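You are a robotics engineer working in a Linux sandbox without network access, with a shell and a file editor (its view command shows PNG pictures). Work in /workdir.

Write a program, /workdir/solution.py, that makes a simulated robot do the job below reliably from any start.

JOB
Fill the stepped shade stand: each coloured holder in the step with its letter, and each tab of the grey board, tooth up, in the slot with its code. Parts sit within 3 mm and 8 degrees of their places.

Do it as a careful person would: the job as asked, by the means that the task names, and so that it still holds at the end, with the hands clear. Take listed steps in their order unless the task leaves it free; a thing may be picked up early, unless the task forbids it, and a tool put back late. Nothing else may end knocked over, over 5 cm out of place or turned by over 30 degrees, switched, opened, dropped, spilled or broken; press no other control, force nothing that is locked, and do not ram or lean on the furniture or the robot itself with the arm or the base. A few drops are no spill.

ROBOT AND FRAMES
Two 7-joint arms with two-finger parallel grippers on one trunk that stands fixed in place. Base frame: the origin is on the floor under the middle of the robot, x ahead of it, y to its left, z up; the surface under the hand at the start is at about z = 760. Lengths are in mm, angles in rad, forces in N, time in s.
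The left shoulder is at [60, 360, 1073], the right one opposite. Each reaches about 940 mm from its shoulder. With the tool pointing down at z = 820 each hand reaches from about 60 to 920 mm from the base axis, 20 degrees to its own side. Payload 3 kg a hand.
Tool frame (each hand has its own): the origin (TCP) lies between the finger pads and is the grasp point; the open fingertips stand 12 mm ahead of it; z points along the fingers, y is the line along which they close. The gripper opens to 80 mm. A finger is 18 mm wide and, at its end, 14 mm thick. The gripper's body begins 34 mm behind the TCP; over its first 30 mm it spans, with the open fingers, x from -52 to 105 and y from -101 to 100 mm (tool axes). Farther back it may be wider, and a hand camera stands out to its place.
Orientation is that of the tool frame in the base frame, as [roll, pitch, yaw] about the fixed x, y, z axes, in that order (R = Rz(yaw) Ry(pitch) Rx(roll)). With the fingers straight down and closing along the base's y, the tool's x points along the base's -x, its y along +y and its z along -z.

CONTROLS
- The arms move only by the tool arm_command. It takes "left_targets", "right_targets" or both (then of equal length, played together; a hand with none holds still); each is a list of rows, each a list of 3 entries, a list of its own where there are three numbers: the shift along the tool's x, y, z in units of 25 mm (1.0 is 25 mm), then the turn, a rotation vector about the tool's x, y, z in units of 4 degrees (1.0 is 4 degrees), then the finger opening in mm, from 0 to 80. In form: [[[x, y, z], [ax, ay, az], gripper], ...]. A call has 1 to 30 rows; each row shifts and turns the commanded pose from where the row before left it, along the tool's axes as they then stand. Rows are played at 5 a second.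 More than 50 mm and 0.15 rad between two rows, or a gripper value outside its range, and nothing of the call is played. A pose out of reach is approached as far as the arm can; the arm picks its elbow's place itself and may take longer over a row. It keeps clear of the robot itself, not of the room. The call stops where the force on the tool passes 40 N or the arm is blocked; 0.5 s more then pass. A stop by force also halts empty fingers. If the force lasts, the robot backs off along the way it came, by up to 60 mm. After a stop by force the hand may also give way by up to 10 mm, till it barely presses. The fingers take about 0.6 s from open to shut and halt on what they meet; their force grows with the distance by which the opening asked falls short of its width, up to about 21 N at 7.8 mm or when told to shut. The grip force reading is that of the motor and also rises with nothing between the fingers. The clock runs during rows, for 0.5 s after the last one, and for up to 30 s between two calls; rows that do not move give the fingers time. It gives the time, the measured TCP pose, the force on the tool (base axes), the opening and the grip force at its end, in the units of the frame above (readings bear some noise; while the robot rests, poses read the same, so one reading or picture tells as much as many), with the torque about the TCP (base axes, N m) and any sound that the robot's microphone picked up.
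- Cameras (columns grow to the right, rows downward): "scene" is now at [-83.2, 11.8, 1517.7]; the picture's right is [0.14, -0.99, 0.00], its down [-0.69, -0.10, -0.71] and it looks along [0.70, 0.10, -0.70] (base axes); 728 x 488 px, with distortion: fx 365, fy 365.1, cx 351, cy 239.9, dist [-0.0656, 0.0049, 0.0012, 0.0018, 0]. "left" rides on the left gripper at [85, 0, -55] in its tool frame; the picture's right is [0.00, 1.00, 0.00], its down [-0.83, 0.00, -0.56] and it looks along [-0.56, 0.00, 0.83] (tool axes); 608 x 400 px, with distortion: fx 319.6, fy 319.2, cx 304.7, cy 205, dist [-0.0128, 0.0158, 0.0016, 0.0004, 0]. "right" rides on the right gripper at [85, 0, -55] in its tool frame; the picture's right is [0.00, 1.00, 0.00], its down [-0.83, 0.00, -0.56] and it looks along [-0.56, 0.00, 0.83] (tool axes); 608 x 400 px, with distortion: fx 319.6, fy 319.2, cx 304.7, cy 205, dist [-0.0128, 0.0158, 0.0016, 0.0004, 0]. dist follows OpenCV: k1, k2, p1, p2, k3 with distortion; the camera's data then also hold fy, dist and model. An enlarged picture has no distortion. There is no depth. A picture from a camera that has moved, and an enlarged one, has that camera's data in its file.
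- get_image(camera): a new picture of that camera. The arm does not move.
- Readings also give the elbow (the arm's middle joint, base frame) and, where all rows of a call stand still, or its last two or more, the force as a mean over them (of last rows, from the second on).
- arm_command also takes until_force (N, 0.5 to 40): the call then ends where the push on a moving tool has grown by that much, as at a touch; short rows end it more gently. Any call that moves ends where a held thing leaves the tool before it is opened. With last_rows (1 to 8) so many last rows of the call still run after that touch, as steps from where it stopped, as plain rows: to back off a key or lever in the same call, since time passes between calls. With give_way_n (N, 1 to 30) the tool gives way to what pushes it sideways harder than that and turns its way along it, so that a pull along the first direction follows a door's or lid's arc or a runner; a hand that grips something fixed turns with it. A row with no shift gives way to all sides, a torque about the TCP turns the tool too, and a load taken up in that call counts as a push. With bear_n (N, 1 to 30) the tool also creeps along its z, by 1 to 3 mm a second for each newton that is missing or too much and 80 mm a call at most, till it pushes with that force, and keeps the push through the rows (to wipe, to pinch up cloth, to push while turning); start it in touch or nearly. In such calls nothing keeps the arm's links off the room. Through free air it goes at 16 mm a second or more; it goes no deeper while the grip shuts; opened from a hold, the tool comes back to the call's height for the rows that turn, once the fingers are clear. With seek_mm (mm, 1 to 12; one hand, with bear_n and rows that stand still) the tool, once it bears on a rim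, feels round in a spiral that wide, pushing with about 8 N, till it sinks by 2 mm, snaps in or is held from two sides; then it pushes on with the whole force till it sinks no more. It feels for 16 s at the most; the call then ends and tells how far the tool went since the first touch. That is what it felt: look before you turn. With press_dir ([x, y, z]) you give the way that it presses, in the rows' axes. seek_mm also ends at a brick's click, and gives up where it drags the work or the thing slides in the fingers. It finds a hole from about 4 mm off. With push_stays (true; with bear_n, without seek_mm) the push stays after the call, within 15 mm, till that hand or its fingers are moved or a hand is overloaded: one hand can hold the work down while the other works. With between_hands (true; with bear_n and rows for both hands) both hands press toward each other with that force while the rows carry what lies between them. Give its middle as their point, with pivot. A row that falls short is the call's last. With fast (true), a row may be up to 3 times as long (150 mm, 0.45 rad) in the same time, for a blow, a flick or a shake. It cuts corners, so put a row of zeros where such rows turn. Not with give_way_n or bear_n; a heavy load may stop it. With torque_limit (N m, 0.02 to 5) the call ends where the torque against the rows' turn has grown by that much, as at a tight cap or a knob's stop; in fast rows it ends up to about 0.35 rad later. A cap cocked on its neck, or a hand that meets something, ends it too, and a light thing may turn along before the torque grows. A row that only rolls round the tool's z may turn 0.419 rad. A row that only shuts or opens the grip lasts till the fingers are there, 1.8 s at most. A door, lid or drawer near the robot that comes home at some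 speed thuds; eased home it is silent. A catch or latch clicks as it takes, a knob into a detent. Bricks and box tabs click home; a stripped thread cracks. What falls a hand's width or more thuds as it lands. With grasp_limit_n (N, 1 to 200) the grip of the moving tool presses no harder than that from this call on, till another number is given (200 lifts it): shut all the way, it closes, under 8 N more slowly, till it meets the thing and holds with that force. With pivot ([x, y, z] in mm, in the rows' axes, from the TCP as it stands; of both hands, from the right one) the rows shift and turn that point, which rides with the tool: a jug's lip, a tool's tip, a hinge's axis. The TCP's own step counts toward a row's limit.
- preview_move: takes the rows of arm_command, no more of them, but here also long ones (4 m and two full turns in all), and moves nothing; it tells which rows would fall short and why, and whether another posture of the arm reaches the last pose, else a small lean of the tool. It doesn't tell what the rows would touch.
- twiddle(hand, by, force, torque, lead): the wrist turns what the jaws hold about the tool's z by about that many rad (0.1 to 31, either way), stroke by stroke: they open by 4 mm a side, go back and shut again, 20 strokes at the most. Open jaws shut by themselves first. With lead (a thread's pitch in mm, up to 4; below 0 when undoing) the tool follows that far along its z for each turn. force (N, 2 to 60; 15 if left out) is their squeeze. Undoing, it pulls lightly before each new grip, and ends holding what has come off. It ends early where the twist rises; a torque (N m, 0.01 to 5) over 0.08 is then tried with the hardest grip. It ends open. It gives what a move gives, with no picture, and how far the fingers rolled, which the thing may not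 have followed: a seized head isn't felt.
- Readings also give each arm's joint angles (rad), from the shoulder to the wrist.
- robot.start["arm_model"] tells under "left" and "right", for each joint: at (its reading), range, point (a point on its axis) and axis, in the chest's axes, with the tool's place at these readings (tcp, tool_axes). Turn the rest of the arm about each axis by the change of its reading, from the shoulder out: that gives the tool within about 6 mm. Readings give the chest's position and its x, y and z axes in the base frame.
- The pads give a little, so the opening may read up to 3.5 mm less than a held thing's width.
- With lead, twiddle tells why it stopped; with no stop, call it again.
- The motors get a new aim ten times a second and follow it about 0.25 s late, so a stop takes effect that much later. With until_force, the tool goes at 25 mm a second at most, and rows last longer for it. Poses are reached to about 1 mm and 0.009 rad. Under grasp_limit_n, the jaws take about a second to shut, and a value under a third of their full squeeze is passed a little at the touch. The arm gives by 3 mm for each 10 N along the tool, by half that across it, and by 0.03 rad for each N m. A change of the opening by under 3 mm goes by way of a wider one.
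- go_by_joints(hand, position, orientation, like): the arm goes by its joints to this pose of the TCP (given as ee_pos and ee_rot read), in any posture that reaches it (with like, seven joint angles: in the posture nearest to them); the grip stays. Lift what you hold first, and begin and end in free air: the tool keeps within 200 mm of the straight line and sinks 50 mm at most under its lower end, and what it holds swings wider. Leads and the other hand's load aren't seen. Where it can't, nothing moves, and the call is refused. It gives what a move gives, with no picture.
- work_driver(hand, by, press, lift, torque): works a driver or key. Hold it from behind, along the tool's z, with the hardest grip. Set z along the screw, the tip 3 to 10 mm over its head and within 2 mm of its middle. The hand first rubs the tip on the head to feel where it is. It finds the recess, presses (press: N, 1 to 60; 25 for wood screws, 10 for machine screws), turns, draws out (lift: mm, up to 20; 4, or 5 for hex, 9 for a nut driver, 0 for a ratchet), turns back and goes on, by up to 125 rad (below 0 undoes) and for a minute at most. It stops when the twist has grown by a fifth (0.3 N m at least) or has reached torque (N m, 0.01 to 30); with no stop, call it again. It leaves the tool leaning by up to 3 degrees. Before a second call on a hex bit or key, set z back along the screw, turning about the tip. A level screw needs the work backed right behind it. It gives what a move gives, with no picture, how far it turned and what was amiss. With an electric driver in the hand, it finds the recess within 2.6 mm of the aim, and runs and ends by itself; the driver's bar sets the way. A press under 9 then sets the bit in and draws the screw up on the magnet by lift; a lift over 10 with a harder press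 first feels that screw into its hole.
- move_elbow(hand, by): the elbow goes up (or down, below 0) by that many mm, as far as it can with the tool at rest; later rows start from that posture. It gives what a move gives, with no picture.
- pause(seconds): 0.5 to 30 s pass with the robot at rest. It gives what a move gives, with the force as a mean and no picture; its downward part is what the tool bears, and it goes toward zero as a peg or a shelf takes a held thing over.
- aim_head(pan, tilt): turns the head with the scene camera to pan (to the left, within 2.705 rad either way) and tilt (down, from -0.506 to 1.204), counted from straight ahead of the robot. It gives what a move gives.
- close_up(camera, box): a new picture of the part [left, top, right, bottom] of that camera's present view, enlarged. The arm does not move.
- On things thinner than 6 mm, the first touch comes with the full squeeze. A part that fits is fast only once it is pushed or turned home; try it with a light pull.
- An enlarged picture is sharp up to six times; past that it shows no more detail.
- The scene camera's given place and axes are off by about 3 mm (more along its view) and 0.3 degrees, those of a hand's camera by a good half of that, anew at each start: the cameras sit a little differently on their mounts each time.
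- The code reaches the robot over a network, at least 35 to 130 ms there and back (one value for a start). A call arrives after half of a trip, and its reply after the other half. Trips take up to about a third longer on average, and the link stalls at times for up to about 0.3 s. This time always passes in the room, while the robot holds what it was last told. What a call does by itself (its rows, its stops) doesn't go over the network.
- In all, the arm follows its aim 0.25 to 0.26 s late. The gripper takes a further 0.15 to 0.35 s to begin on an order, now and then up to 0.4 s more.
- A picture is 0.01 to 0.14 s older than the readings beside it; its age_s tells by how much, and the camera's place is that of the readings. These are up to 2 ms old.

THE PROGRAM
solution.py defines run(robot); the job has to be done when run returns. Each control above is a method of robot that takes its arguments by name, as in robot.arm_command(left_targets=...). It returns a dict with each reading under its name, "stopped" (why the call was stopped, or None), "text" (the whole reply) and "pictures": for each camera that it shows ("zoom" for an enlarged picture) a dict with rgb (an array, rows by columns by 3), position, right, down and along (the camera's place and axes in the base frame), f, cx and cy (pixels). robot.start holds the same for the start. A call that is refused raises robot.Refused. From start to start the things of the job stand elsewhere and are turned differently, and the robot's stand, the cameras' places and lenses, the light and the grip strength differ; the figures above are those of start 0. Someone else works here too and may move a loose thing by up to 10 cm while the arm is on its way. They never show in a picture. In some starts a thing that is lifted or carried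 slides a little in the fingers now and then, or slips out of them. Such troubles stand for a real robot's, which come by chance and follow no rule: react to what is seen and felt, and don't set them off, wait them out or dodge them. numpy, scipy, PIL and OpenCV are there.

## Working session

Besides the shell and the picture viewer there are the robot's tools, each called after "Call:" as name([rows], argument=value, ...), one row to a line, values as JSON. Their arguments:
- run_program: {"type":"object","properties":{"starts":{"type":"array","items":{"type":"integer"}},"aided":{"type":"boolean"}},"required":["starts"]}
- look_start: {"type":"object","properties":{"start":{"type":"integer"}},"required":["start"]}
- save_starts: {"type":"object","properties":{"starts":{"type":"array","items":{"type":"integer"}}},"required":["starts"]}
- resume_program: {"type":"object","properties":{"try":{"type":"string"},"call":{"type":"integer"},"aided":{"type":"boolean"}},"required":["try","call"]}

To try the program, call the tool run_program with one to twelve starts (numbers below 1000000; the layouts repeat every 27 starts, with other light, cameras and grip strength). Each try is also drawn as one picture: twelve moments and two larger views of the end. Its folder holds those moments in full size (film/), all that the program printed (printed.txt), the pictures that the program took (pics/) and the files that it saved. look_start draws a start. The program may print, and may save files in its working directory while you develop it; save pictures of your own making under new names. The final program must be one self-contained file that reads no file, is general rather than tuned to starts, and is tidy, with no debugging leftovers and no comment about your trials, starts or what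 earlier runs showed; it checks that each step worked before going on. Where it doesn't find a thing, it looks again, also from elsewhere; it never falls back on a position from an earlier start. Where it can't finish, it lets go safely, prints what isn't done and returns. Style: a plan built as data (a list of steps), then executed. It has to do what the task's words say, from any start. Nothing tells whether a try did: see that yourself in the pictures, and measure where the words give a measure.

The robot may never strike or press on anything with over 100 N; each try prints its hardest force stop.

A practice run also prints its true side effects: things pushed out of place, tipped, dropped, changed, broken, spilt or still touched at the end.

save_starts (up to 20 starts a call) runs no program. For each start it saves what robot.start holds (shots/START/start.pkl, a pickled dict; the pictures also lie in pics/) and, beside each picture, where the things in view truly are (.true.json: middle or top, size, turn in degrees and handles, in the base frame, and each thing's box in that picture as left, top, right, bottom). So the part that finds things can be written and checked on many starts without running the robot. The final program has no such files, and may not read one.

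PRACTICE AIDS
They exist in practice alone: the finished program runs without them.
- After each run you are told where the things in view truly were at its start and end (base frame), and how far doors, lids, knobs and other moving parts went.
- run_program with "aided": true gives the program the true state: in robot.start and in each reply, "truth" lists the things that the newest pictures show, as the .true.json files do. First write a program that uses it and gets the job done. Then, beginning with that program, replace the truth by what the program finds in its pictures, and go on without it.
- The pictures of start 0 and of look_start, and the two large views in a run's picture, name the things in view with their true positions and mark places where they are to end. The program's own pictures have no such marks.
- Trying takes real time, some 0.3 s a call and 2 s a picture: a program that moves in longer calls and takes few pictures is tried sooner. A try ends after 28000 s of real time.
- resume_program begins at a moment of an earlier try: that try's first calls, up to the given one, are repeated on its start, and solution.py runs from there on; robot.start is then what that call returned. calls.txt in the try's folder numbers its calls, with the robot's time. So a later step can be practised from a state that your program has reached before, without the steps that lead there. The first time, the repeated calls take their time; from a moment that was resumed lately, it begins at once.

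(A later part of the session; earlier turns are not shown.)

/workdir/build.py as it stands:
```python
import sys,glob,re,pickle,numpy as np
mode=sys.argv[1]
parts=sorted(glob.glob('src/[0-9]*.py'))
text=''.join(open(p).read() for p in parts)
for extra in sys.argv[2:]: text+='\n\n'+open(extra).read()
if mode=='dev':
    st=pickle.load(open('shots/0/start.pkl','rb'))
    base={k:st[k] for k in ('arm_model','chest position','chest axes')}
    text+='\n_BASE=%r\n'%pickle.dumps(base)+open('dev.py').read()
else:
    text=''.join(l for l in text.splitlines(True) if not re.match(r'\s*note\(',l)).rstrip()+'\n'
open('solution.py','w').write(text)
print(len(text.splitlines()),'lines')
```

Call:
run_program(starts=[4008,2000])

```text
start 4008: the program ran to its end; ended at 461 s after 254 calls; force stops 0; side effects: none; picture: runs/033_start4008/film.png
truly, at the start (base frame, mm): sample tab middle [698.0, 102.0, 794.0], turned -90.0 degrees; sample tab middle [750.0, 136.0, 794.0], turned -90.0 degrees; sample tab middle [698.0, -148.0, 794.0], turned -90.0 degrees; sample tab middle [750.0, -182.0, 794.0], turned -90.0 degrees; tab holder middle [637.0, -352.0, 772.0], turned -173.0 degrees; sample tab middle [698.0, -216.0, 794.0], turned -90.0 degrees; sample tab middle [750.0, 68.0, 794.0], turned -90.0 degrees; sample tab middle [750.0, -216.0, 794.0], turned -90.0 degrees; sample tab middle [698.0, 136.0, 794.0], turned -90.0 degrees; tab holder middle [716.0, 240.0, 772.0], turned -156.0 degrees; sample tab middle [750.0, -148.0, 794.0], turned -90.0 degrees; sample tab middle [698.0, -182.0, 794.0], turned -90.0 degrees; sample tab middle [698.0, 68.0, 794.0], turned -90.0 degrees; sample tab middle [750.0, 102.0, 794.0], turned -90.0 degrees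; tab holder middle [615.0, -40.0, 778.0], turned -90.0 degrees; pink flask lid middle [738.0, -393.0, 975.0], turned -90.0 degrees
truly, at the end (base frame, mm): sample tab middle [690.0, -3.0, 814.0], turned -90.0 degrees; sample tab middle [690.0, -28.0, 814.0], turned -90.0 degrees; sample tab middle [690.0, -53.0, 814.0], turned -90.0 degrees; sample tab middle [690.0, -78.0, 814.0], turned -90.0 degrees; tab holder middle [684.0, -40.0, 788.0], turned -90.0 degrees; sample tab middle [698.0, -216.0, 794.0], turned -90.0 degrees; sample tab middle [750.0, 68.0, 794.0], turned -90.0 degrees; sample tab middle [750.0, -216.0, 794.0], turned -90.0 degrees; sample tab middle [698.0, 136.0, 794.0], turned -90.0 degrees; tab holder middle [722.0, -40.0, 799.0], turned -90.0 degrees; sample tab middle [750.0, -148.0, 794.0], turned -90.0 degrees; sample tab middle [698.0, -182.0, 794.0], turned -90.0 degrees; sample tab middle [698.0, 68.0, 794.0], turned -90.0 degrees; sample tab middle [750.0, 102.0, 794.0], turned -90.0 degrees; tab holder middle [760.0, -40.0, 810.0], turned -90.0 degrees; pink flask lid middle [738.0, -393.0, 975.0], turned -90.0 degrees
truly, parts that move: lamp head turns from 0 (shut) to 35 (open) degrees: -0 at the start, -0 to -0 on the way, -0 at the end; lamp button slides from 0 (shut) to 3 (open) mm: -0 at the start, -0 to -0 on the way, -0 at the end; powder jar lid turns from 0 (shut) to 170 (open) degrees: 128 at the start, 128 to 128 on the way, 128 at the end; tweezers slide lock slides from 0 (shut) to 80 (open) mm: 0 at the start, 0 to 0 on the way, 0 at the end
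tab A1: tab A1 is not properly between the fingers
Not in place: tab B1, tab B2, tab B3, tab B4, tab C1, tab C2, tab C3, tab C4

start 2000: the program ran to its end; ended at 462 s after 283 calls; force stops 0; side effects: none; picture: runs/033_start2000/film.png
truly, at the start (base frame, mm): sample tab middle [698.0, 152.0, 794.0], turned -90.0 degrees; sample tab middle [750.0, 186.0, 794.0], turned -90.0 degrees; sample tab middle [698.0, -98.0, 794.0], turned -90.0 degrees; sample tab middle [750.0, -132.0, 794.0], turned -90.0 degrees; tab holder middle [619.0, -159.0, 778.0], turned -105.0 degrees; sample tab middle [698.0, -166.0, 794.0], turned -90.0 degrees; sample tab middle [750.0, 118.0, 794.0], turned -90.0 degrees; sample tab middle [750.0, -166.0, 794.0], turned -90.0 degrees; sample tab middle [698.0, 186.0, 794.0], turned -90.0 degrees; tab holder middle [645.0, 235.0, 776.0], turned 74.0 degrees; sample tab middle [750.0, -98.0, 794.0], turned -90.0 degrees; sample tab middle [698.0, -132.0, 794.0], turned -90.0 degrees; sample tab middle [698.0, 118.0, 794.0], turned -90.0 degrees; sample tab middle [750.0, 152.0, 794.0], turned -90.0 degrees; tab holder middle [595.0, 44.0, 778.0], turned -94.0 degrees; pink flask lid middle [738.0, -343.0, 975.0], turned -90.0 degrees
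truly, at the end (base frame, mm): sample tab middle [689.0, 47.0, 814.0], turned -90.0 degrees; sample tab middle [689.0, 22.0, 814.0], turned -90.0 degrees; sample tab middle [690.0, -3.0, 814.0], turned -90.0 degrees; sample tab middle [690.0, -28.0, 814.0], turned -90.0 degrees; tab holder middle [684.0, 10.0, 788.0], turned -90.0 degrees; sample tab middle [698.0, -166.0, 794.0], turned -90.0 degrees; sample tab middle [750.0, 118.0, 794.0], turned -90.0 degrees; sample tab middle [750.0, -166.0, 794.0], turned -90.0 degrees; sample tab middle [698.0, 186.0, 794.0], turned -90.0 degrees; tab holder middle [722.0, 10.0, 799.0], turned -90.0 degrees; sample tab middle [750.0, -98.0, 794.0], turned -90.0 degrees; sample tab middle [698.0, -132.0, 794.0], turned -90.0 degrees; sample tab middle [698.0, 118.0, 794.0], turned -90.0 degrees; sample tab middle [750.0, 152.0, 794.0], turned -90.0 degrees; tab holder middle [760.0, 10.0, 810.0], turned -90.0 degrees; pink flask lid middle [738.0, -343.0, 975.0], turned -90.0 degrees
truly, parts that move: lamp head turns from 0 (shut) to 35 (open) degrees: -0 at the start, -0 to -0 on the way, -0 at the end; powder jar lid turns from 0 (shut) to 170 (open) degrees: 128 at the start, 128 to 128 on the way, 128 at the end; tweezers slide lock slides from 0 (shut) to 80 (open) mm: 0 at the start, 0 to 0 on the way, 0 at the end
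Not in place: tab B1, tab B2, tab B3, tab B4, tab C1, tab C2, tab C3, tab C4
```

```bash
cd /workdir && python3 build.py final; for d in runs/033_*; do echo == $d; sed -n '/end test/,$p' $d/notes.txt | grep -vE "watch|way up|carrier|both|detour|settled" | cut -c1-150 | head -75; done
```

```text
2313 lines
== runs/033_start2000
[149 t234.0] STEP end test
[153 t243.1] gripped tab A1 2.2 -0.02 -0.6 [0.2, 1.1, -0.3]
[160 t255.1] inspect tab A1 0.1 [2.39, -2.3, 0.67] [1.12, -0.08, 0.18]
[162 t257.8] label tab A1 0.88 [629.67, 34.01, 780.0]
[166 t260.6] tab found 2 0.89 [638.48, 22.77, 768.48] [-0.99, -0.15, 0.07]
[166 t260.6] ENDTEST 3
[166 t260.6] leg tab A1 left [-10.99, 0.0, 28.9] [1.0, -0.0, -0.04] 57.0 [-49.85, -20.15, 3.3]
[168 t263.9] hover tab A1 0.88 [-0.07, 0.45, 0.4] [0.6, -0.43, -0.4]
[170 t268.4] ground [-0.04, -0.15, -1.59] [0.1, -0.6, 0.6]
[171 t270.2] gripped tab A1 55.9 -0.02 1.79 [0.1, 0.0, 0.1]
[174 t274.6] held tab A1 55.9 1.0 [0.11, 0.15, 0.98] [-0.49, 0.57, 0.0]
[176 t277.6] entered False [0.07, 0.55, 4.92] [0.7, 0.1, 0.6] 55.9
[180 t284.4] inspect tab A1 0.86 [-0.11, -0.46, -0.27] [0.11, -3.07, -0.93]
[180 t284.4] ENDTEST 4.5
[180 t284.4] leg tab A1 left [-12.91, 0.0, 28.97] [0.97, -0.26, -0.04] 57.0 [-70.0, -28.5, 3.3]
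[182 t288.4] hover tab A1 0.91 [0.01, 0.12, 0.14] [0.48, 0.01, 1.0]
[185 t293.9] ground [-0.43, -0.31, -1.37] [0.0, -0.4, 1.3]
[186 t295.5] gripped tab A1 55.7 -0.75 1.01 [0.7, 1.2, -0.1]
[189 t299.5] held tab A1 55.7 0.99 [-0.28, 0.09, -0.12] [-0.06, -0.18, -0.13]
[191 t302.5] entered False [0.54, -0.25, 2.06] [-0.5, -0.7, -0.8] 55.7
[196 t311.5] inspect tab A1 0.9 [1.2, -1.09, -0.43] [-0.4, -1.97, -0.43]
[196 t311.5] ENDTEST 6
[196 t311.5] leg tab A1 left [-13.88, 0.0, 29.01] [0.87, -0.5, -0.03] 57.0 [-49.85, -20.15, 3.3]
[199 t318.0] hover tab A1 0.91 [-0.65, 0.42, -0.1] [-0.14, -0.68, 0.6]
[202 t323.8] ground [-0.06, 0.01, -1.94] [0.8, -0.5, 0.6]
[203 t325.4] gripped tab A1 55.7 -1.11 1.59 [0.0, 0.3, 0.6]
[206 t329.4] held tab A1 55.7 0.81 [-0.35, -0.17, 0.24] [0.83, 0.09, -0.08]
[208 t332.4] entered False [0.05, -0.24, 2.77] [0.2, -0.6, -1.4] 55.7
[212 t338.9] inspect tab A1 0.91 [1.39, -0.12, -0.29] [0.53, -2.93, -1.01]
[212 t338.9] ENDTEST none 3
[212 t338.9] leg tab A1 right [-12.42, 0.0, 29.41] [0.97, 0.0, -0.26] 9.6 [6.1, 37.5, 10.0]
[217 t350.6] hover tab A1 0.89 [-0.42, -0.25, 0.21] [0.04, 0.79, 1.13]
[220 t356.1] ground [0.53, -1.38, -2.1] [0.8, -0.5, 0.0]
[221 t357.2] gripped tab A1 8.2 -0.84 2.22 [0.0, 0.8, 0.2]
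[225 t366.8] held tab A1 8.2 1.0 [-0.13, 0.07, 0.08] [-0.3, -0.23, -0.44]
[227 t370.1] entered False [-0.24, 0.13, 0.39] [-0.1, 0.1, 0.3] 8.2
[232 t380.0] inspect tab A1 0.93 [0.98, 0.38, 0.49] [-0.19, 2.53, 0.03]
[232 t380.0] STEP put a tab into holder A
[232 t380.0] leg tab A4 right [0.0, 0.0, 46.0] [0.13, 0.0, -0.99] 9.6 [6.1, -37.5, 10.0]
[238 t388.7] gripped tab A4 8.6 -0.09 0.46 [0.2, -0.4, 0.4]
[241 t392.5] held tab A4 8.6 0.93 [0.43, 0.05, 0.13] [1.11, 0.04, -0.06]
[244 t397.5] entered True [-0.13, 0.11, -0.16] [1.2, 0.3, 0.0] 8.6
[248 t402.0] inspect tab A4 0.93 [-0.32, 0.06, 0.31] [0.06, 0.27, 0.17]
[248 t402.0] STEP put a tab into holder A
[248 t402.0] leg tab A3 right [0.0, 0.0, 36.88] [0.0, 0.13, -0.99] 3.0 [6.1, -12.5, 10.0]
[252 t410.0] gripped tab A3 2.0 0.9 -0.53 [0.5, -0.1, -0.4]
[256 t414.6] held tab A3 2.0 0.94 [0.1, 0.17, 0.21] [-0.43, 0.09, 0.17]
[258 t417.7] entered False [0.44, -0.62, 2.67] [0.3, 0.4, -0.6] 2.0
[263 t425.3] inspect tab A3 0.93 [0.63, -0.68, 0.03] [-0.33, 0.25, -0.13]
[263 t425.3] STEP put a tab into holder A
[263 t425.3] leg tab A2 left [0.0, 0.0, 37.5] [0.0, -0.0, -1.0] 3.0 [6.1, 12.5, 10.0]
[272 t443.4] gripped tab A2 2.2 0.21 0.64 [0.4, 0.3, 1.0]
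[275 t447.5] held tab A2 2.2 0.88 [0.1, 0.18, 0.04] [0.03, 1.1, 0.13]
[277 t450.6] entered False [0.3, -0.74, 2.13] [-2.3, 0.2, 2.7] 2.2
[281 t457.1] inspect tab A2 0.91 [-0.83, -0.41, -0.11] [0.12, -1.83, 1.21]
[281 t457.1] STEP put a tab into holder A
[281 t457.1] STEP clear the hands
[283 t462.3] END cpu 61.51 wall 489.55
== runs/033_start4008
[150 t267.6] STEP end test
[158 t285.8] gripped tab A1 2.6 0.35 0.65 [-0.7, 0.2, -0.4]
[165 t297.8] inspect tab A1 -0.06 [-3.14, -3.14, -0.17] [0.07, 0.64, 0.01]
[167 t300.6] label tab A1 0.83 [629.54, -15.48, 780.0]
[171 t304.1] tab found 2 0.75 [577.65, -59.18, 766.4] [-0.98, -0.19, -0.08]
[171 t304.1] ENDTEST 3
[171 t304.1] leg tab A1 left [-10.99, 0.0, 28.9] [1.0, 0.0, -0.04] 57.0 [-70.0, -28.5, 3.3]
[173 t309.3] hover tab A1 0.6 [1.07, 1.33, 0.24] [-0.03, 2.05, -0.8]
[176 t315.1] ground [0.43, 0.02, -1.36] [-0.5, 0.0, -0.4]
[177 t316.7] gripped tab A1 0.0 0.42 1.17 [0.2, -0.7, 1.2]
[177 t316.7] TROUBLE tab A1 tab A1 is not properly between the fingers
[182 t325.3] inspect tab A1 0.02 [-2.93, -0.08, -0.24] [-0.41, 0.4, -0.18]
[184 t328.0] label tab A1 0.88 [596.12, -80.93, 780.0]
[188 t331.5] tab found 2 0.78 [559.27, -36.23, 763.95] [-0.99, 0.06, -0.08]
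[188 t331.5] ENDTEST none 4.5
[188 t331.5] ENDTEST none 6
[188 t331.5] ENDTEST none 3
[188 t331.5] leg tab A1 right [-12.42, 0.0, 29.41] [0.97, 0.0, -0.26] 9.6 [6.1, 37.5, 10.0]
[192 t346.1] hover tab A1 0.92 [-1.27, 1.28, 0.53] [0.22, 1.07, -0.26]
[194 t350.8] ground [0.26, 0.38, -1.19] [0.8, -0.4, 0.3]
[195 t352.0] gripped tab A1 8.4 0.41 1.13 [-0.3, 0.5, 0.3]
[199 t361.9] held tab A1 8.4 0.99 [0.34, -0.01, 0.19] [0.38, 1.11, -0.03]
[201 t366.0] entered True [-0.07, 0.04, 1.43] [-0.2, 0.8, 0.2] 8.4
[205 t375.2] inspect tab A1 0.91 [0.22, 0.02, 0.11] [-0.07, 0.45, -0.22]
[205 t375.2] STEP put a tab into holder A
[205 t375.2] leg tab A4 right [0.0, 0.0, 46.0] [0.13, 0.0, -0.99] 9.6 [6.1, -37.5, 10.0]
[210 t383.3] gripped tab A4 8.6 -0.3 -0.68 [-0.1, -0.4, 0.2]
[213 t387.2] held tab A4 8.6 0.68 [0.05, -0.27, 0.29] [0.54, -0.3, 0.1]
[216 t392.6] entered True [0.22, -0.65, 0.16] [-0.3, 1.0, 0.5] 8.8
[220 t397.7] inspect tab A4 0.92 [-0.08, -0.49, 0.04] [0.12, 0.2, 0.46]
[220 t397.7] STEP put a tab into holder A
[220 t397.7] leg tab A3 right [0.0, 0.0, 37.5] [0.0, 0.0, -1.0] 3.0 [6.1, -12.5, 10.0]
[224 t406.1] gripped tab A3 2.3 0.29 0.64 [0.0, -0.1, 0.1]
[228 t410.9] held tab A3 2.3 0.96 [-0.06, 0.1, 0.18] [-0.11, -0.23, -0.42]
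[232 t416.6] entered False [-0.81, -0.55, 3.4] [1.3, -0.3, 0.4] 2.3
[237 t424.4] inspect tab A3 0.91 [0.2, -0.3, 0.26] [0.09, 0.18, 0.2]
[237 t424.4] STEP put a tab into holder A
[237 t424.4] leg tab A2 left [0.0, 0.0, 37.5] [0.0, -0.0, -1.0] 3.0 [6.1, 12.5, 10.0]
[244 t441.4] gripped tab A2 2.5 -0.78 0.23 [1.2, -0.1, -0.5]
[247 t445.7] held tab A2 2.5 0.98 [0.01, 0.15, -0.12] [-0.05, 0.48, -0.23]
[249 t449.1] entered False [0.93, -0.13, 2.2] [-1.4, 0.1, 1.2] 2.5
[253 t455.8] inspect tab A2 0.89 [0.16, 0.04, 0.04] [0.04, 0.39, 0.34]
[253 t455.8] STEP put a tab into holder A
[253 t455.8] STEP clear the hands
[254 t460.6] END cpu 63.73 wall 467.35
```

```bash
cd /workdir; ls; wc -l src/*; cp -r src src_034; ls runs 2>/dev/null | tail -20
```

```text
ba.py
build.py
cam005.npy
cam007.npy
dev.py
e1.py
e2.py
e3.py
e4.py
e5.py
e6.py
ed.py
exp
f1.txt
f2.txt
fake.py
g1.py
g2.py
g3.py
g4.py
geo.py
heights.npy
hm.py
hull.py
lg.py
lib0.py
mg.py
mk.py
mont.py
off.py
p.py
pics
pv.py
replay.py
runs
shots
slid.py
snap.py
snap2.py
solution.py
src
src_013b
src_016
src_018
src_020
src_021
src_023
src_026
st.py
start0
stops.py
t1.py
t10.py
t11.py
t12.py
t13.py
t14.py
t15.py
t16.py
t17.py
t18.py
t19.py
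t2.py
t20.py
t21.py
t22.py
t23.py
t24.py
t25.py
t26.py
t27.py
t28.py
t29.py
t3.py
t30.py
t31.py
t32.py
t33.py
t34.py
t35.py
t36.py
t37.py
t38.py
t39.py
t4.py
t40.py
t41.py
t42.py
t43.py
t44.py
t45.py
t46.py
t47.py
t48.py
t49.py
t5.py
t50.py
t51.py
t52.py
t53.py
t54.py
t55.py
t56.py
t57.py
t58.py
t59.py
t6.py
t60.py
t61.py
t62.py
t63.py
t64.py
t65.py
t66.py
t67.py
t68.py
t69.py
t7.py
t70.py
t71.py
t72.py
t73.py
t74.py
t75.py
t76.py
t77.py
t78.py
t79.py
t8.py
t80.py
t81.py
t82.py
t83.py
t84.py
t9.py
tab.py
tabfind.py
tr.py
v
   315 src/1_parts.py
   655 src/2_vision.py
   188 src/3_arms.py
   150 src/4_planning.py
   205 src/5_parts_handling.py
   831 src/6_job.py
  2344 total
026_start337
026_start338
026_start341
027_start10016
027_start1089
027_start2000
027_start3003
027_start4008
027_start5011
027_start6013
027_start7013
027_start8015
027_start9015
028_start4008
029_start1089
030_start1089
031_start1089
032_start1089
033_start2000
033_start4008
```

```bash
cd /workdir; cat src/1_parts.py src/3_arms.py
```

```text
"""Fill the stepped shade stand: three holders into their steps, twelve tabs into their slots.

Parts are found by fitting their known shapes to camera pictures. Every grasp is chosen
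against a model of the arms and a map of what stands on the desk. Lengths are in mm; a
"frame" is a 4x4 pose, in the base frame unless its name says otherwise.
"""
import contextlib
import copy
import functools
import itertools
from collections import namedtuple

import cv2
import numpy as np
from numpy.linalg import inv, norm
from scipy import ndimage
from scipy.optimize import differential_evolution, least_squares, linear_sum_assignment
from scipy.sparse.csgraph import dijkstra
from scipy.spatial import KDTree
from scipy.spatial.transform import Rotation


class Trouble(Exception):
    """A step did not work out; looking again and retrying may help."""


def ask(robot, control, **arguments):
    """The reply of one of the robot's controls."""
    try:
        return getattr(robot, control)(**arguments)
    except robot.Refused as refusal:
        raise Trouble(f"{control} was refused: {refusal}") from refusal


# ---------------------------------------------------------------------------- frames

def shift(x=0.0, y=0.0, z=0.0):
    frame = np.eye(4)
    frame[:3, 3] = x, y, z
    return frame


def spin(vector):
    """The frame turned by a rotation vector in radians."""
    frame = np.eye(4)
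    frame[:3, :3] = cv2.Rodrigues(np.asarray(vector, float))[0]
    return frame


def turn(axis, degrees):
    return spin(np.eye(3)["xyz".index(axis)] * np.radians(degrees))


def motion_of(six):
    """The frame of a shift and a rotation vector, given as six numbers."""
    return shift(*six[:3]) @ spin(six[3:])


def frame_of(position, axes):
    frame = shift(*position)
    frame[:3, :3] = Rotation.from_matrix(np.transpose(axes)).as_matrix()
    return frame


def rotation_of(frame):
    return Rotation.from_matrix(frame[:3, :3]).as_rotvec()


def place(frame, points):
    return np.asarray(points, float) @ frame[:3, :3].T + frame[:3, 3]


def place_all(frames, points):
    """The points placed by each of the frames."""
    return points @ frames[:, :3, :3].transpose(0, 2, 1) + frames[:, None, :3, 3]


def about(point, motion):
    """The motion carried out about a point instead of the origin."""
    return shift(*point) @ motion @ shift(*-np.asarray(point, float))


def raised(frame, height):
    return shift(z=height) @ frame


def gap(a, b):
    """Distance and angle in degrees between two frames."""
    return norm(a[:3, 3] - b[:3, 3]), np.degrees(norm(rotation_of(inv(a) @ b)))


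def blend(a, b, share):
    return shift(*share * (b - a)[:3, 3]) @ a @ spin(share * rotation_of(inv(a) @ b))


def heading(vector):
    return np.degrees(np.arctan2(vector[1], vector[0]))


def spread(limit, step):
    count = int(round(limit / step))
    return np.arange(-count, count + 1) * step


def batches(items, size):
    return [items[first:first + size] for first in range(0, len(items), size)]


DOWN = turn("y", 180)


# ---------------------------------------------------------------------------- the parts

def loop(corners):
    return list(zip(corners, corners[1:] + corners[:1]))


def outline(x0, x1, y0, y1, z):
    return loop([(x0, y0, z), (x1, y0, z), (x1, y1, z), (x0, y1, z)])


def keyed_outline(x, half_x, half_y, cut, z):
    """A rectangle with its two rear corners cut off."""
    side = [(x - half_x, half_y), (x + half_x - cut, half_y), (x + half_x, half_y - cut)]
    return loop([(a, b, z) for a, b in side] + [(a, -b, z) for a, b in side[::-1]])


def uprights(half_x, half_y, z0, z1, x=0.0, y=0.0):
    return [((x + a, y + b, z0), (x + a, y + b, z1))
            for a in (-half_x, half_x) for b in (-half_y, half_y)]


def block(half_x, half_y, z0, z1, x=0.0, y=0.0):
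    return (x - half_x, y - half_y, z0), (x + half_x, y + half_y, z1)


def corners_of(box):
    return np.array(list(itertools.product(*np.transpose(box))))


def skin(box, spacing):
    """Points all over the surface of a box."""
    ticks = [np.linspace(a, b, int(np.ceil((b - a) / spacing)) + 1) for a, b in zip(*box)]
    points = np.stack(np.meshgrid(*ticks), -1).reshape(-1, 3)
    return points[((points == box[0]) | (points == box[1])).any(1)]


class Shape:
    """A rigid part: solid boxes, and points along the edges that show in a picture."""

    def __init__(self, builds, spacing):
        boxes, edges = (sum(lists, []) for lists in zip(*builds))
        self.boxes = np.array(boxes, float)
        self.centre = (self.boxes[:, 0].min(0) + self.boxes[:, 1].max(0)) / 2
        self.corners = np.vstack([corners_of(box) for box in self.boxes])
        self.skin = np.vstack([skin(box, 2 * spacing) for box in self.boxes])
        points, tangents = [], []
        for start, end in np.array(edges, float):
            length = norm(end - start)
            count = max(2, int(length / spacing))
            margin = min(0.2, 1.0 / length)
            share = margin + (1 - 2 * margin) * (np.arange(count) + 0.5) / count
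            points.append(start + share[:, None] * (end - start))
            tangents.append(np.tile((end - start) / length, (count, 1)))
        self.points, self.tangents = np.vstack(points), np.vstack(tangents)

    def joined(self, other, offset):
        """This shape with the boxes and edges of another one, set at an offset."""
        both = copy.copy(self)
        both.boxes = np.vstack([self.boxes, other.boxes + offset])
        both.points = np.vstack([self.points, other.points[::2] + offset])
        both.tangents = np.vstack([self.tangents, other.tangents[::2]])
        return both


DESK_Z = 760.0
LETTERS = "ABC"
CODES = [letter + digit for letter in LETTERS for digit in "1234"]

# Board frame: the middle of its top; x runs up the steps, y along them to the left.
# The stand's frame is the same as long as nobody has shifted it on the board.
BOARD_HALF = (100.0, 205.0)
BOARD_THICKNESS = 6.0
STEPS = [(-6.0, 10.0), (32.0, 21.0), (70.0, 32.0)]
LETTER_PATCH_Y = 59.5
SOCKETS = [(x, side * y) for side in (1, -1) for x in (8.0, 60.0) for y in (108.0, 142.0, 176.0)]
SOCKET_DEPTH = 12.0
POCKET_DEPTH = 6.0

# Holder frame: the middle of its sole; x runs from the codes to the slots, slot 1 lies at +y.
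HOLDER_HEIGHT = 24.0
SLOT_X = 6.1
SLOT_Y = {"1": 37.5, "2": 12.5, "3": -12.5, "4": -37.5}
SLOT_DEPTH = 14.0

# Tab frame: the middle of its lower end; x runs through the flat handle, z up to the tooth.
TAB_HALF = (1.5, 4.8)
TAB_SHOULDER = 42.0
TAB_LENGTH = 57.0
TAB_BAND = (17.5, 24.0)
TAB_REST, TAB_SLANT = 2.5, 2.1  # lying flat: the height of its middle, and how the tooth props it up


def board_build():
    boxes, edges = [block(*BOARD_HALF, -BOARD_THICKNESS, 0)], []
    for x, y in SOCKETS:
        boxes.append(block(5, 8.1, 0, SOCKET_DEPTH, x, y))
        edges += outline(x - 5, x + 5, y - 8.1, y + 8.1, SOCKET_DEPTH)
        edges += uprights(5, 8.1, 0, SOCKET_DEPTH, x, y)
    return boxes, edges


def stand_build():
    boxes, edges = [], []
    for x, z in STEPS:
        boxes += [block(19, 68, 0, z, x), block(8.3, 50.3, z, z + 6, x - 4),
                  block(12.3, 42.3, z, z + 6, x)]
        edges += outline(x - 19, x + 19, -68, 68, z) + keyed_outline(x, 12.3, 50.3, 8, z + 6.2)
        for y in (-LETTER_PATCH_Y, LETTER_PATCH_Y):
            edges += outline(x - 8, x + 8, y - 6.5, y + 6.5, z)
    return boxes, edges


def holder_build():
    boxes = [block(12, 50, 6, 24), block(5.4, 46.4, 0, 6, -3), block(8.4, 40.4, 0, 6)]
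    edges = outline(-12, 12, -50, 50, 24) + outline(-12, 12, -50, 50, 6) + uprights(12, 50, 6, 24)
    edges += keyed_outline(0, 8.4, 46.4, 6, 0)
    edges += [((-12, y, 24), (12, y, 24)) for y in (-25, 0, 25)]
    for y in SLOT_Y.values():
        edges += outline(SLOT_X - 2.1, SLOT_X + 2.1, y - 5.4, y + 5.4, 23.8)
    return boxes, edges


def tab_build():
    x, y = TAB_HALF
    boxes = [block(x, y, 0, TAB_SHOULDER), block(3.3, 3.6, 46, 52), block(1.5, 4.3, 52, TAB_LENGTH)]
    edges = uprights(x, y, 0, TAB_SHOULDER) + outline(-x, x, -y, y, 0)
    edges += outline(-x, x, -y, y, TAB_SHOULDER)
    edges += [((side, -y, z), (side, y, z)) for side in (-x, x) for z in TAB_BAND]
    return boxes, edges


BOARD, STAND = Shape([board_build()], 1.5), Shape([stand_build()], 3.0)
BOARD_WITH_STAND = Shape([board_build(), stand_build()], 3.0)
HOLDER, TAB = Shape([holder_build()], 2.0), Shape([tab_build()], 1.0)

# The printed characters as pen strokes, 10 units high: (width, strokes).
GLYPHS = {
    "A": (5.2, [[(1, .9), (2.2, 9.1), (3, 9.1), (4.2, .9)], [(1.3, 2.7), (3.9, 2.7)]]),
    "B": (5.0, [[(1, 5.4), (2.5, 5.4), (4, 4.4), (4, 1.8), (3.2, .9), (1, .9), (1, 9.1), (3, 9.1),
                 (3.8, 8.2), (3.8, 6.4), (2.5, 5.4)]]),
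    "C": (4.9, [[(3.9, 7.2), (3.9, 8.3), (3.3, 9.1), (1.7, 9.1), (1, 8.3), (1, 1.7), (1.7, .9),
                 (3.3, .9), (3.9, 1.7), (3.9, 3.2)]]),
    "1": (3.4, [[(2.4, .9), (2.4, 9.1), (.8, 8)]]),
    "2": (5.0, [[(1, 7.2), (1, 8.2), (1.7, 9.1), (3.3, 9.1), (4, 8.2), (4, 6.8), (1.1, 2.5),
                 (1.1, .9), (4.1, .9)]]),
    "3": (5.0, [[(1, 7.4), (1, 8.3), (1.7, 9.1), (3.2, 9.1), (3.9, 8.2), (3.9, 6.4), (2.6, 5.4),
                 (4, 4.4), (4, 1.8), (3.3, .9), (1.7, .9), (1, 1.8), (1, 3.2)]]),
    "4": (5.4, [[(3.7, .9), (3.7, 9.1), (2.8, 9.1), (.9, 2.6), (4.6, 2.6)]]),
}
PRINT_SCALE = 4

# A flat patch on a part: its middle, its reading directions and its size.
Face = namedtuple("Face", "middle right up width height")


def face_points(face):
    across = (np.arange(int(face.width * PRINT_SCALE)) + 0.5) / PRINT_SCALE - face.width / 2
    down = (np.arange(int(face.height * PRINT_SCALE)) + 0.5) / PRINT_SCALE - face.height / 2
    return (np.array(face.middle) + across[None, :, None] * np.array(face.right)
            - down[:, None, None] * np.array(face.up))


def printed(face, words, size):
    """The ink on a face (1 where dark); words are (text, right of middle, above middle)."""
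    fine = 4 * PRINT_SCALE
    ink = np.zeros((int(face.height * fine), int(face.width * fine)), np.uint8)
    unit = size / 10
    for text, right, up in words:
        left = right - unit * (sum(GLYPHS[c][0] + 0.7 for c in text) - 0.7) / 2
        for width, strokes in (GLYPHS[c] for c in text):
            for stroke in strokes:
                xy = np.array(stroke) * unit + (left, up - size / 2)
                pixels = (xy * (1, -1) + (face.width / 2, face.height / 2)) * fine
                cv2.polylines(ink, [pixels.astype(np.int32)], False, 255, int(1.9 * unit * fine))
            left += unit * (width + 0.7)
    shape = (int(face.width * PRINT_SCALE), int(face.height * PRINT_SCALE))
    return cv2.resize(ink, shape, interpolation=cv2.INTER_AREA).astype(np.float32) / 255


def holder_faces(letter):
    """The four long faces of a holder, each with its ink."""
    top = Face((0, 0, 24), (0, -1, 0), (1, 0, 0), 96, 22)
    front = Face((-12, 0, 15), (0, -1, 0), (0, 0, 1), 96, 15)
    back = Face((12, 0, 15), (0, 1, 0), (0, 0, 1), 96, 15)
    sole = Face((0, 0, 0), (0, 1, 0), (1, 0, 0), 78, 14)
    top_ink = printed(top, [(letter + d, -y, -5.0) for d, y in SLOT_Y.items()], 10)
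    spots = face_points(top)
    for y in SLOT_Y.values():
        top_ink[(abs(spots[..., 0] - SLOT_X) < 2.1) & (abs(spots[..., 1] - y) < 5.4)] = 1
    front_ink = printed(front, [(letter + d, -y, 0.8) for d, y in SLOT_Y.items()], 10)
    return [(top, top_ink), (front, front_ink), (back, printed(back, [], 10)),
            (sole, printed(sole, [], 10))]


def tab_face(side, z, length):
    """A patch on the front (side -1) or back (side 1) of a tab; its code reads upward."""
    return Face((side * TAB_HALF[0], 0, z), (0, 0, 1), (0, -side, 0), length, 8.5)


HOLDER_FACES = {letter: holder_faces(letter) for letter in LETTERS}
TAB_INK = {code: printed(tab_face(-1, 0, 12), [(code, 0, 0)], 8.6) for code in CODES}
TAB_CODE_Z = 33.2


# ---------------------------------------------------------------------------- the arms

SIDES = {"left": 1, "right": -1}
CAMERA_MOUNT = frame_of((85, 0, -55), [(0, 1, 0), (-0.8275, 0, -0.5614), (-0.5614, 0, 0.8275)])
FINGER_TIP = 12.0
HAND_BOXES = np.array([
    block(21, 101, -108, -34), block(31, 40, -108, -70), block(13, 17, -82, -44, -41),  # body
    block(17, 15, -83, -48, 93), block(24, 7, -98, -68, 54),  # camera and its bracket
    block(25, 46, -146, -108, 0, 46), block(8, 52, -128, -108, 0, -52)], float)  # handle, cable
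FINGER_BOXES = np.array([((-9, 0, -6), (9, 14.5, FINGER_TIP)), ((-10, 3, -12), (10, 19, -6)),
                         ((-10, 6, -18), (10, 23, -12)), ((-11, 6, -34), (11, 27.5, -18))], float)
HAND_SKIN = np.vstack([skin(box, 6.0) for box in HAND_BOXES])
FINGER_SKIN = np.vstack([skin(box, 3.0) for box in FINGER_BOXES])
UNDERSIDE = np.array([(np.cos(a) * np.sin(b), np.sin(a) * np.sin(b), -np.cos(b))
                      for b, count in ((0, 1), (0.4, 7), (0.8, 12), (1.2, 16), (1.57, 16))
                      for a in np.arange(count) * 2 * np.pi / count])
ROW_LIMIT = 30
PACE = 45.0
STRAIGHTEST_ELBOW = 0.68


def both_fingers(points, opening):
    moved = points + (0, opening / 2, 0)
    return np.concatenate([moved, moved * (1, -1, 1)])


def gripper_boxes(opening):
    return np.concatenate([HAND_BOXES, np.sort(both_fingers(FINGER_BOXES, opening), axis=1)])


class Kinematics:
    """An arm's joints and bulk. Postures keep the third joint at zero, so the elbow is up."""

    def __init__(self, start, side):
        model = start["arm_model"][side]
        chest = frame_of(start["chest position"], start["chest axes"])
        self.rest, self.limits = np.array(model["at"]), np.array(model["range"])
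        self.limits = self.limits + (0.12, -0.12)
        self.limits[3, 0], self.limits[5, 0] = STRAIGHTEST_ELBOW, 0.25
        self.pivots, self.axes = place(chest, model["point"]), model["axis"] @ chest[:3, :3].T
        self.axes /= norm(self.axes, axis=1, keepdims=True)
        self.tool = chest @ frame_of(model["tcp"], model["tool_axes"])
        self.twists = np.zeros((7, 4, 4))
        self.twists[:, :3, :3] = np.cross(np.eye(3), self.axes[:, None])
        self.twists[:, :3, 3] = np.cross(self.pivots, self.axes)
        wrist = self.pivots[4]
        back = self.axes[4] * np.sign(self.axes[4] @ (self.pivots[3] - wrist))
        inward = -SIDES[side] * self.axes[5]
        self.forearm = np.array([np.r_[wrist + a * back + b * inward, radius] for a, b, radius in (
            (0, 0, 56), (0, 75, 56), (70, 75, 48), (140, 45, 52), (210, 10, 58), (280, 0, 60), (350, 0, 62))])
        self.wrist = np.array([(0, 0, -130, 51), (0, 0, -165, 49), (0, 0, -207, 53), (0, 0, -235, 50)], float)

    def links(self, postures):
        """For each joint, how the link behind it has moved from the rest posture."""
        angles = (postures - self.rest).T[..., None, None]
        twists = self.twists[:, None]
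        turns = np.eye(4) + np.sin(angles) * twists + (1 - np.cos(angles)) * (twists @ twists)
        return np.array(list(itertools.accumulate(turns, np.matmul)))

    def tools(self, postures):
        return self.links(postures)[-1] @ self.tool

    def solve(self, goals):
        """A posture for each tool frame, and whether it really gets there."""
        postures = np.tile((0.0, 0.5, 0.0, 1.6, 0.0, 1.1, 0.0), (len(goals), 1))
        postures[:, 0] = np.arctan2(*(goals[:, :2, 3] - self.pivots[0, :2]).T[::-1]) * self.axes[0, 2]
        left_over = inv(self.tools(postures)) @ goals
        postures[:, 6] = (self.axes[6] @ self.tool[:3, 2]) * np.arctan2(
            left_over[:, 1, 0] - left_over[:, 0, 1], left_over[:, 0, 0] + left_over[:, 1, 1])
        for _ in range(16):
            links = self.links(postures)
            tools = links[-1] @ self.tool
            axes = np.einsum("jnab,jb->nja", links[..., :3, :3], self.axes)
            pivots = np.einsum("jnab,jb->nja", links[..., :3, :], np.c_[self.pivots, np.ones(7)])
            effect = np.dstack([np.cross(axes, tools[:, None, :3, 3] - pivots) / 300, axes])
            effect[:, 2] = 0
            error = np.c_[(goals - tools)[:, :3, 3] / 300,
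                          np.cross(tools[:, :3, :3], goals[:, :3, :3], axis=1).sum(2) / 2]
            step = np.linalg.solve(effect @ effect.transpose(0, 2, 1) + 1e-3 * np.eye(7),
                                   effect @ error[..., None])[..., 0]
            postures += step / np.maximum(1, abs(step).max(1, keepdims=True) / 0.4)
        middle = self.limits.mean(1)
        postures = (postures - middle + np.pi) % (2 * np.pi) - np.pi + middle
        within = ((postures > self.limits[:, 0]) & (postures < self.limits[:, 1])).all(1)
        return postures, within & (abs(self.tools(postures) - goals)[:, :3].max((1, 2)) < 0.1)

    def underside(self, postures):
        """Points on the lower surface of forearm and wrist."""
        links = self.links(postures)
        balls = [place_all(frames, spheres[:, :3])[:, :, None] + spheres[:, 3:, None] * UNDERSIDE
                 for frames, spheres in ((links[4], self.forearm), (links[-1] @ self.tool, self.wrist))]
        return np.concatenate(balls, 1).reshape(len(postures), -1, 3)


class Arm:
    """One arm with its gripper and camera."""

    def __init__(self, robot, side):
        self.robot, self.side = robot, side
        self.model = Kinematics(robot.start, side)
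        self.lens = Lens(robot.start["pictures"][side])
        self.read(robot.start)
        self.aim, self.opening = self.pose, 80.0

    def read(self, reply):
        self.pose = shift(*reply[self.side + "_ee_pos"])
        self.pose[:3, :3] = Rotation.from_euler("xyz", reply[self.side + "_ee_rot"]).as_matrix()
        self.posture = np.array(reply[self.side + "_joint angles"])
        self.width = float(np.clip(reply[self.side + "_gripper_width"], 0, 80))
        self.force = np.array(reply[self.side + "_force"])

    def rows_through(self, goals, pace):
        """Rows that lead straight from goal to goal, each with the frame that it ends in."""
        at = self.aim
        for goal in goals:
            distance, angle = gap(at, goal)
            count = int(max(distance / pace, angle / 7.5)) + 1
            stride, twist = (goal - at)[:3, 3] / count, rotation_of(inv(at) @ goal) / count
            for _ in range(count):
                row = [(stride @ at[:3, :3] / 25).tolist(), (np.degrees(twist) / 4).tolist(), self.opening]
                at = shift(*stride) @ at @ spin(twist)
                yield row, at

    def play(self, goals, pace=PACE, wait=0, **options):
        """Moves through the goals and then waits some rows; gives why it stopped early, if it did."""
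        steps = list(self.rows_through(list(goals) + [goals[-1]] * wait, pace))
        for batch in batches(steps, ROW_LIMIT):
            rows, ends = zip(*batch)
            reply = ask(self.robot, "arm_command", **{self.side + "_targets": list(rows)}, **options)
            self.read(reply)
            distance, angle = gap(self.pose, ends[-1])
            stopped = reply["stopped"] or ("the arm fell short" if distance > 12 or angle > 4 else None)
            lost_track = stopped or "out of reach" in reply["text"]
            trust = 1.0 if lost_track else 1 - 0.8 / max(1.0, distance / 1.6, angle / 0.8)
            self.aim = blend(ends[-1], self.pose, trust)
            if stopped:
                return stopped
        return None

    def move(self, goals, **options):
        stopped = self.play(goals, **options)
        if stopped:
            raise Trouble(f"the {self.side} arm stopped: {stopped}")

    def aim_for(self, goal):
        """The aim that allows for the share of the present error that tends to stay."""
        return goal @ inv(blend(self.aim, self.pose, 0.45)) @ self.aim

    def settle(self, goal, point=(0, 0, 0), within=0.7):
        """Goes to a goal nearby, again and again until a point of the tool is where the goal has it."""
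        for _ in range(4):
            miss = place(self.pose, point) - place(goal, point)
            if norm(miss * (1, 1, 0.6)) < within and gap(self.pose, goal)[1] < 0.8:
                return
            self.move([self.aim_for(goal)], pace=8.0, wait=1)

    def set_fingers(self, opening, **options):
        self.opening = opening
        if self.play([self.aim], **options):
            self.play([self.aim])

    def shut_slowly(self):
        """Draws a part straight between the fingers without flinging it round, then grips it firmly."""
        for _ in range(8):
            width = self.width
            self.set_fingers(0.0, grasp_limit_n=2)
            if self.width > width - 1:
                break
        self.set_fingers(0.0, grasp_limit_n=200)

    def bear_down(self, goals, force, **options):
        """Moves through the goals while pressing straight down."""
        self.play(goals, bear_n=force, press_dir=(-self.aim[2, :3]).tolist(), **options)
        self.aim = self.pose

    def raise_elbow(self):
        if abs(self.posture[2]) > 0.3:
            self.read(ask(self.robot, "move_elbow", hand=self.side, by=300))
            self.aim = self.pose

    def look(self, points=None):
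        """A picture from the hand's camera, enlarged around the points if any are given."""
        camera = self.pose @ CAMERA_MOUNT
        reply = ask(self.robot, "close_up", camera=self.side, box=self.lens.box_around(camera, points))
        fingers = self.pose, gripper_boxes(self.width)[len(HAND_BOXES):]
        return View(reply["pictures"]["zoom"], self.lens, camera, [fingers])
```

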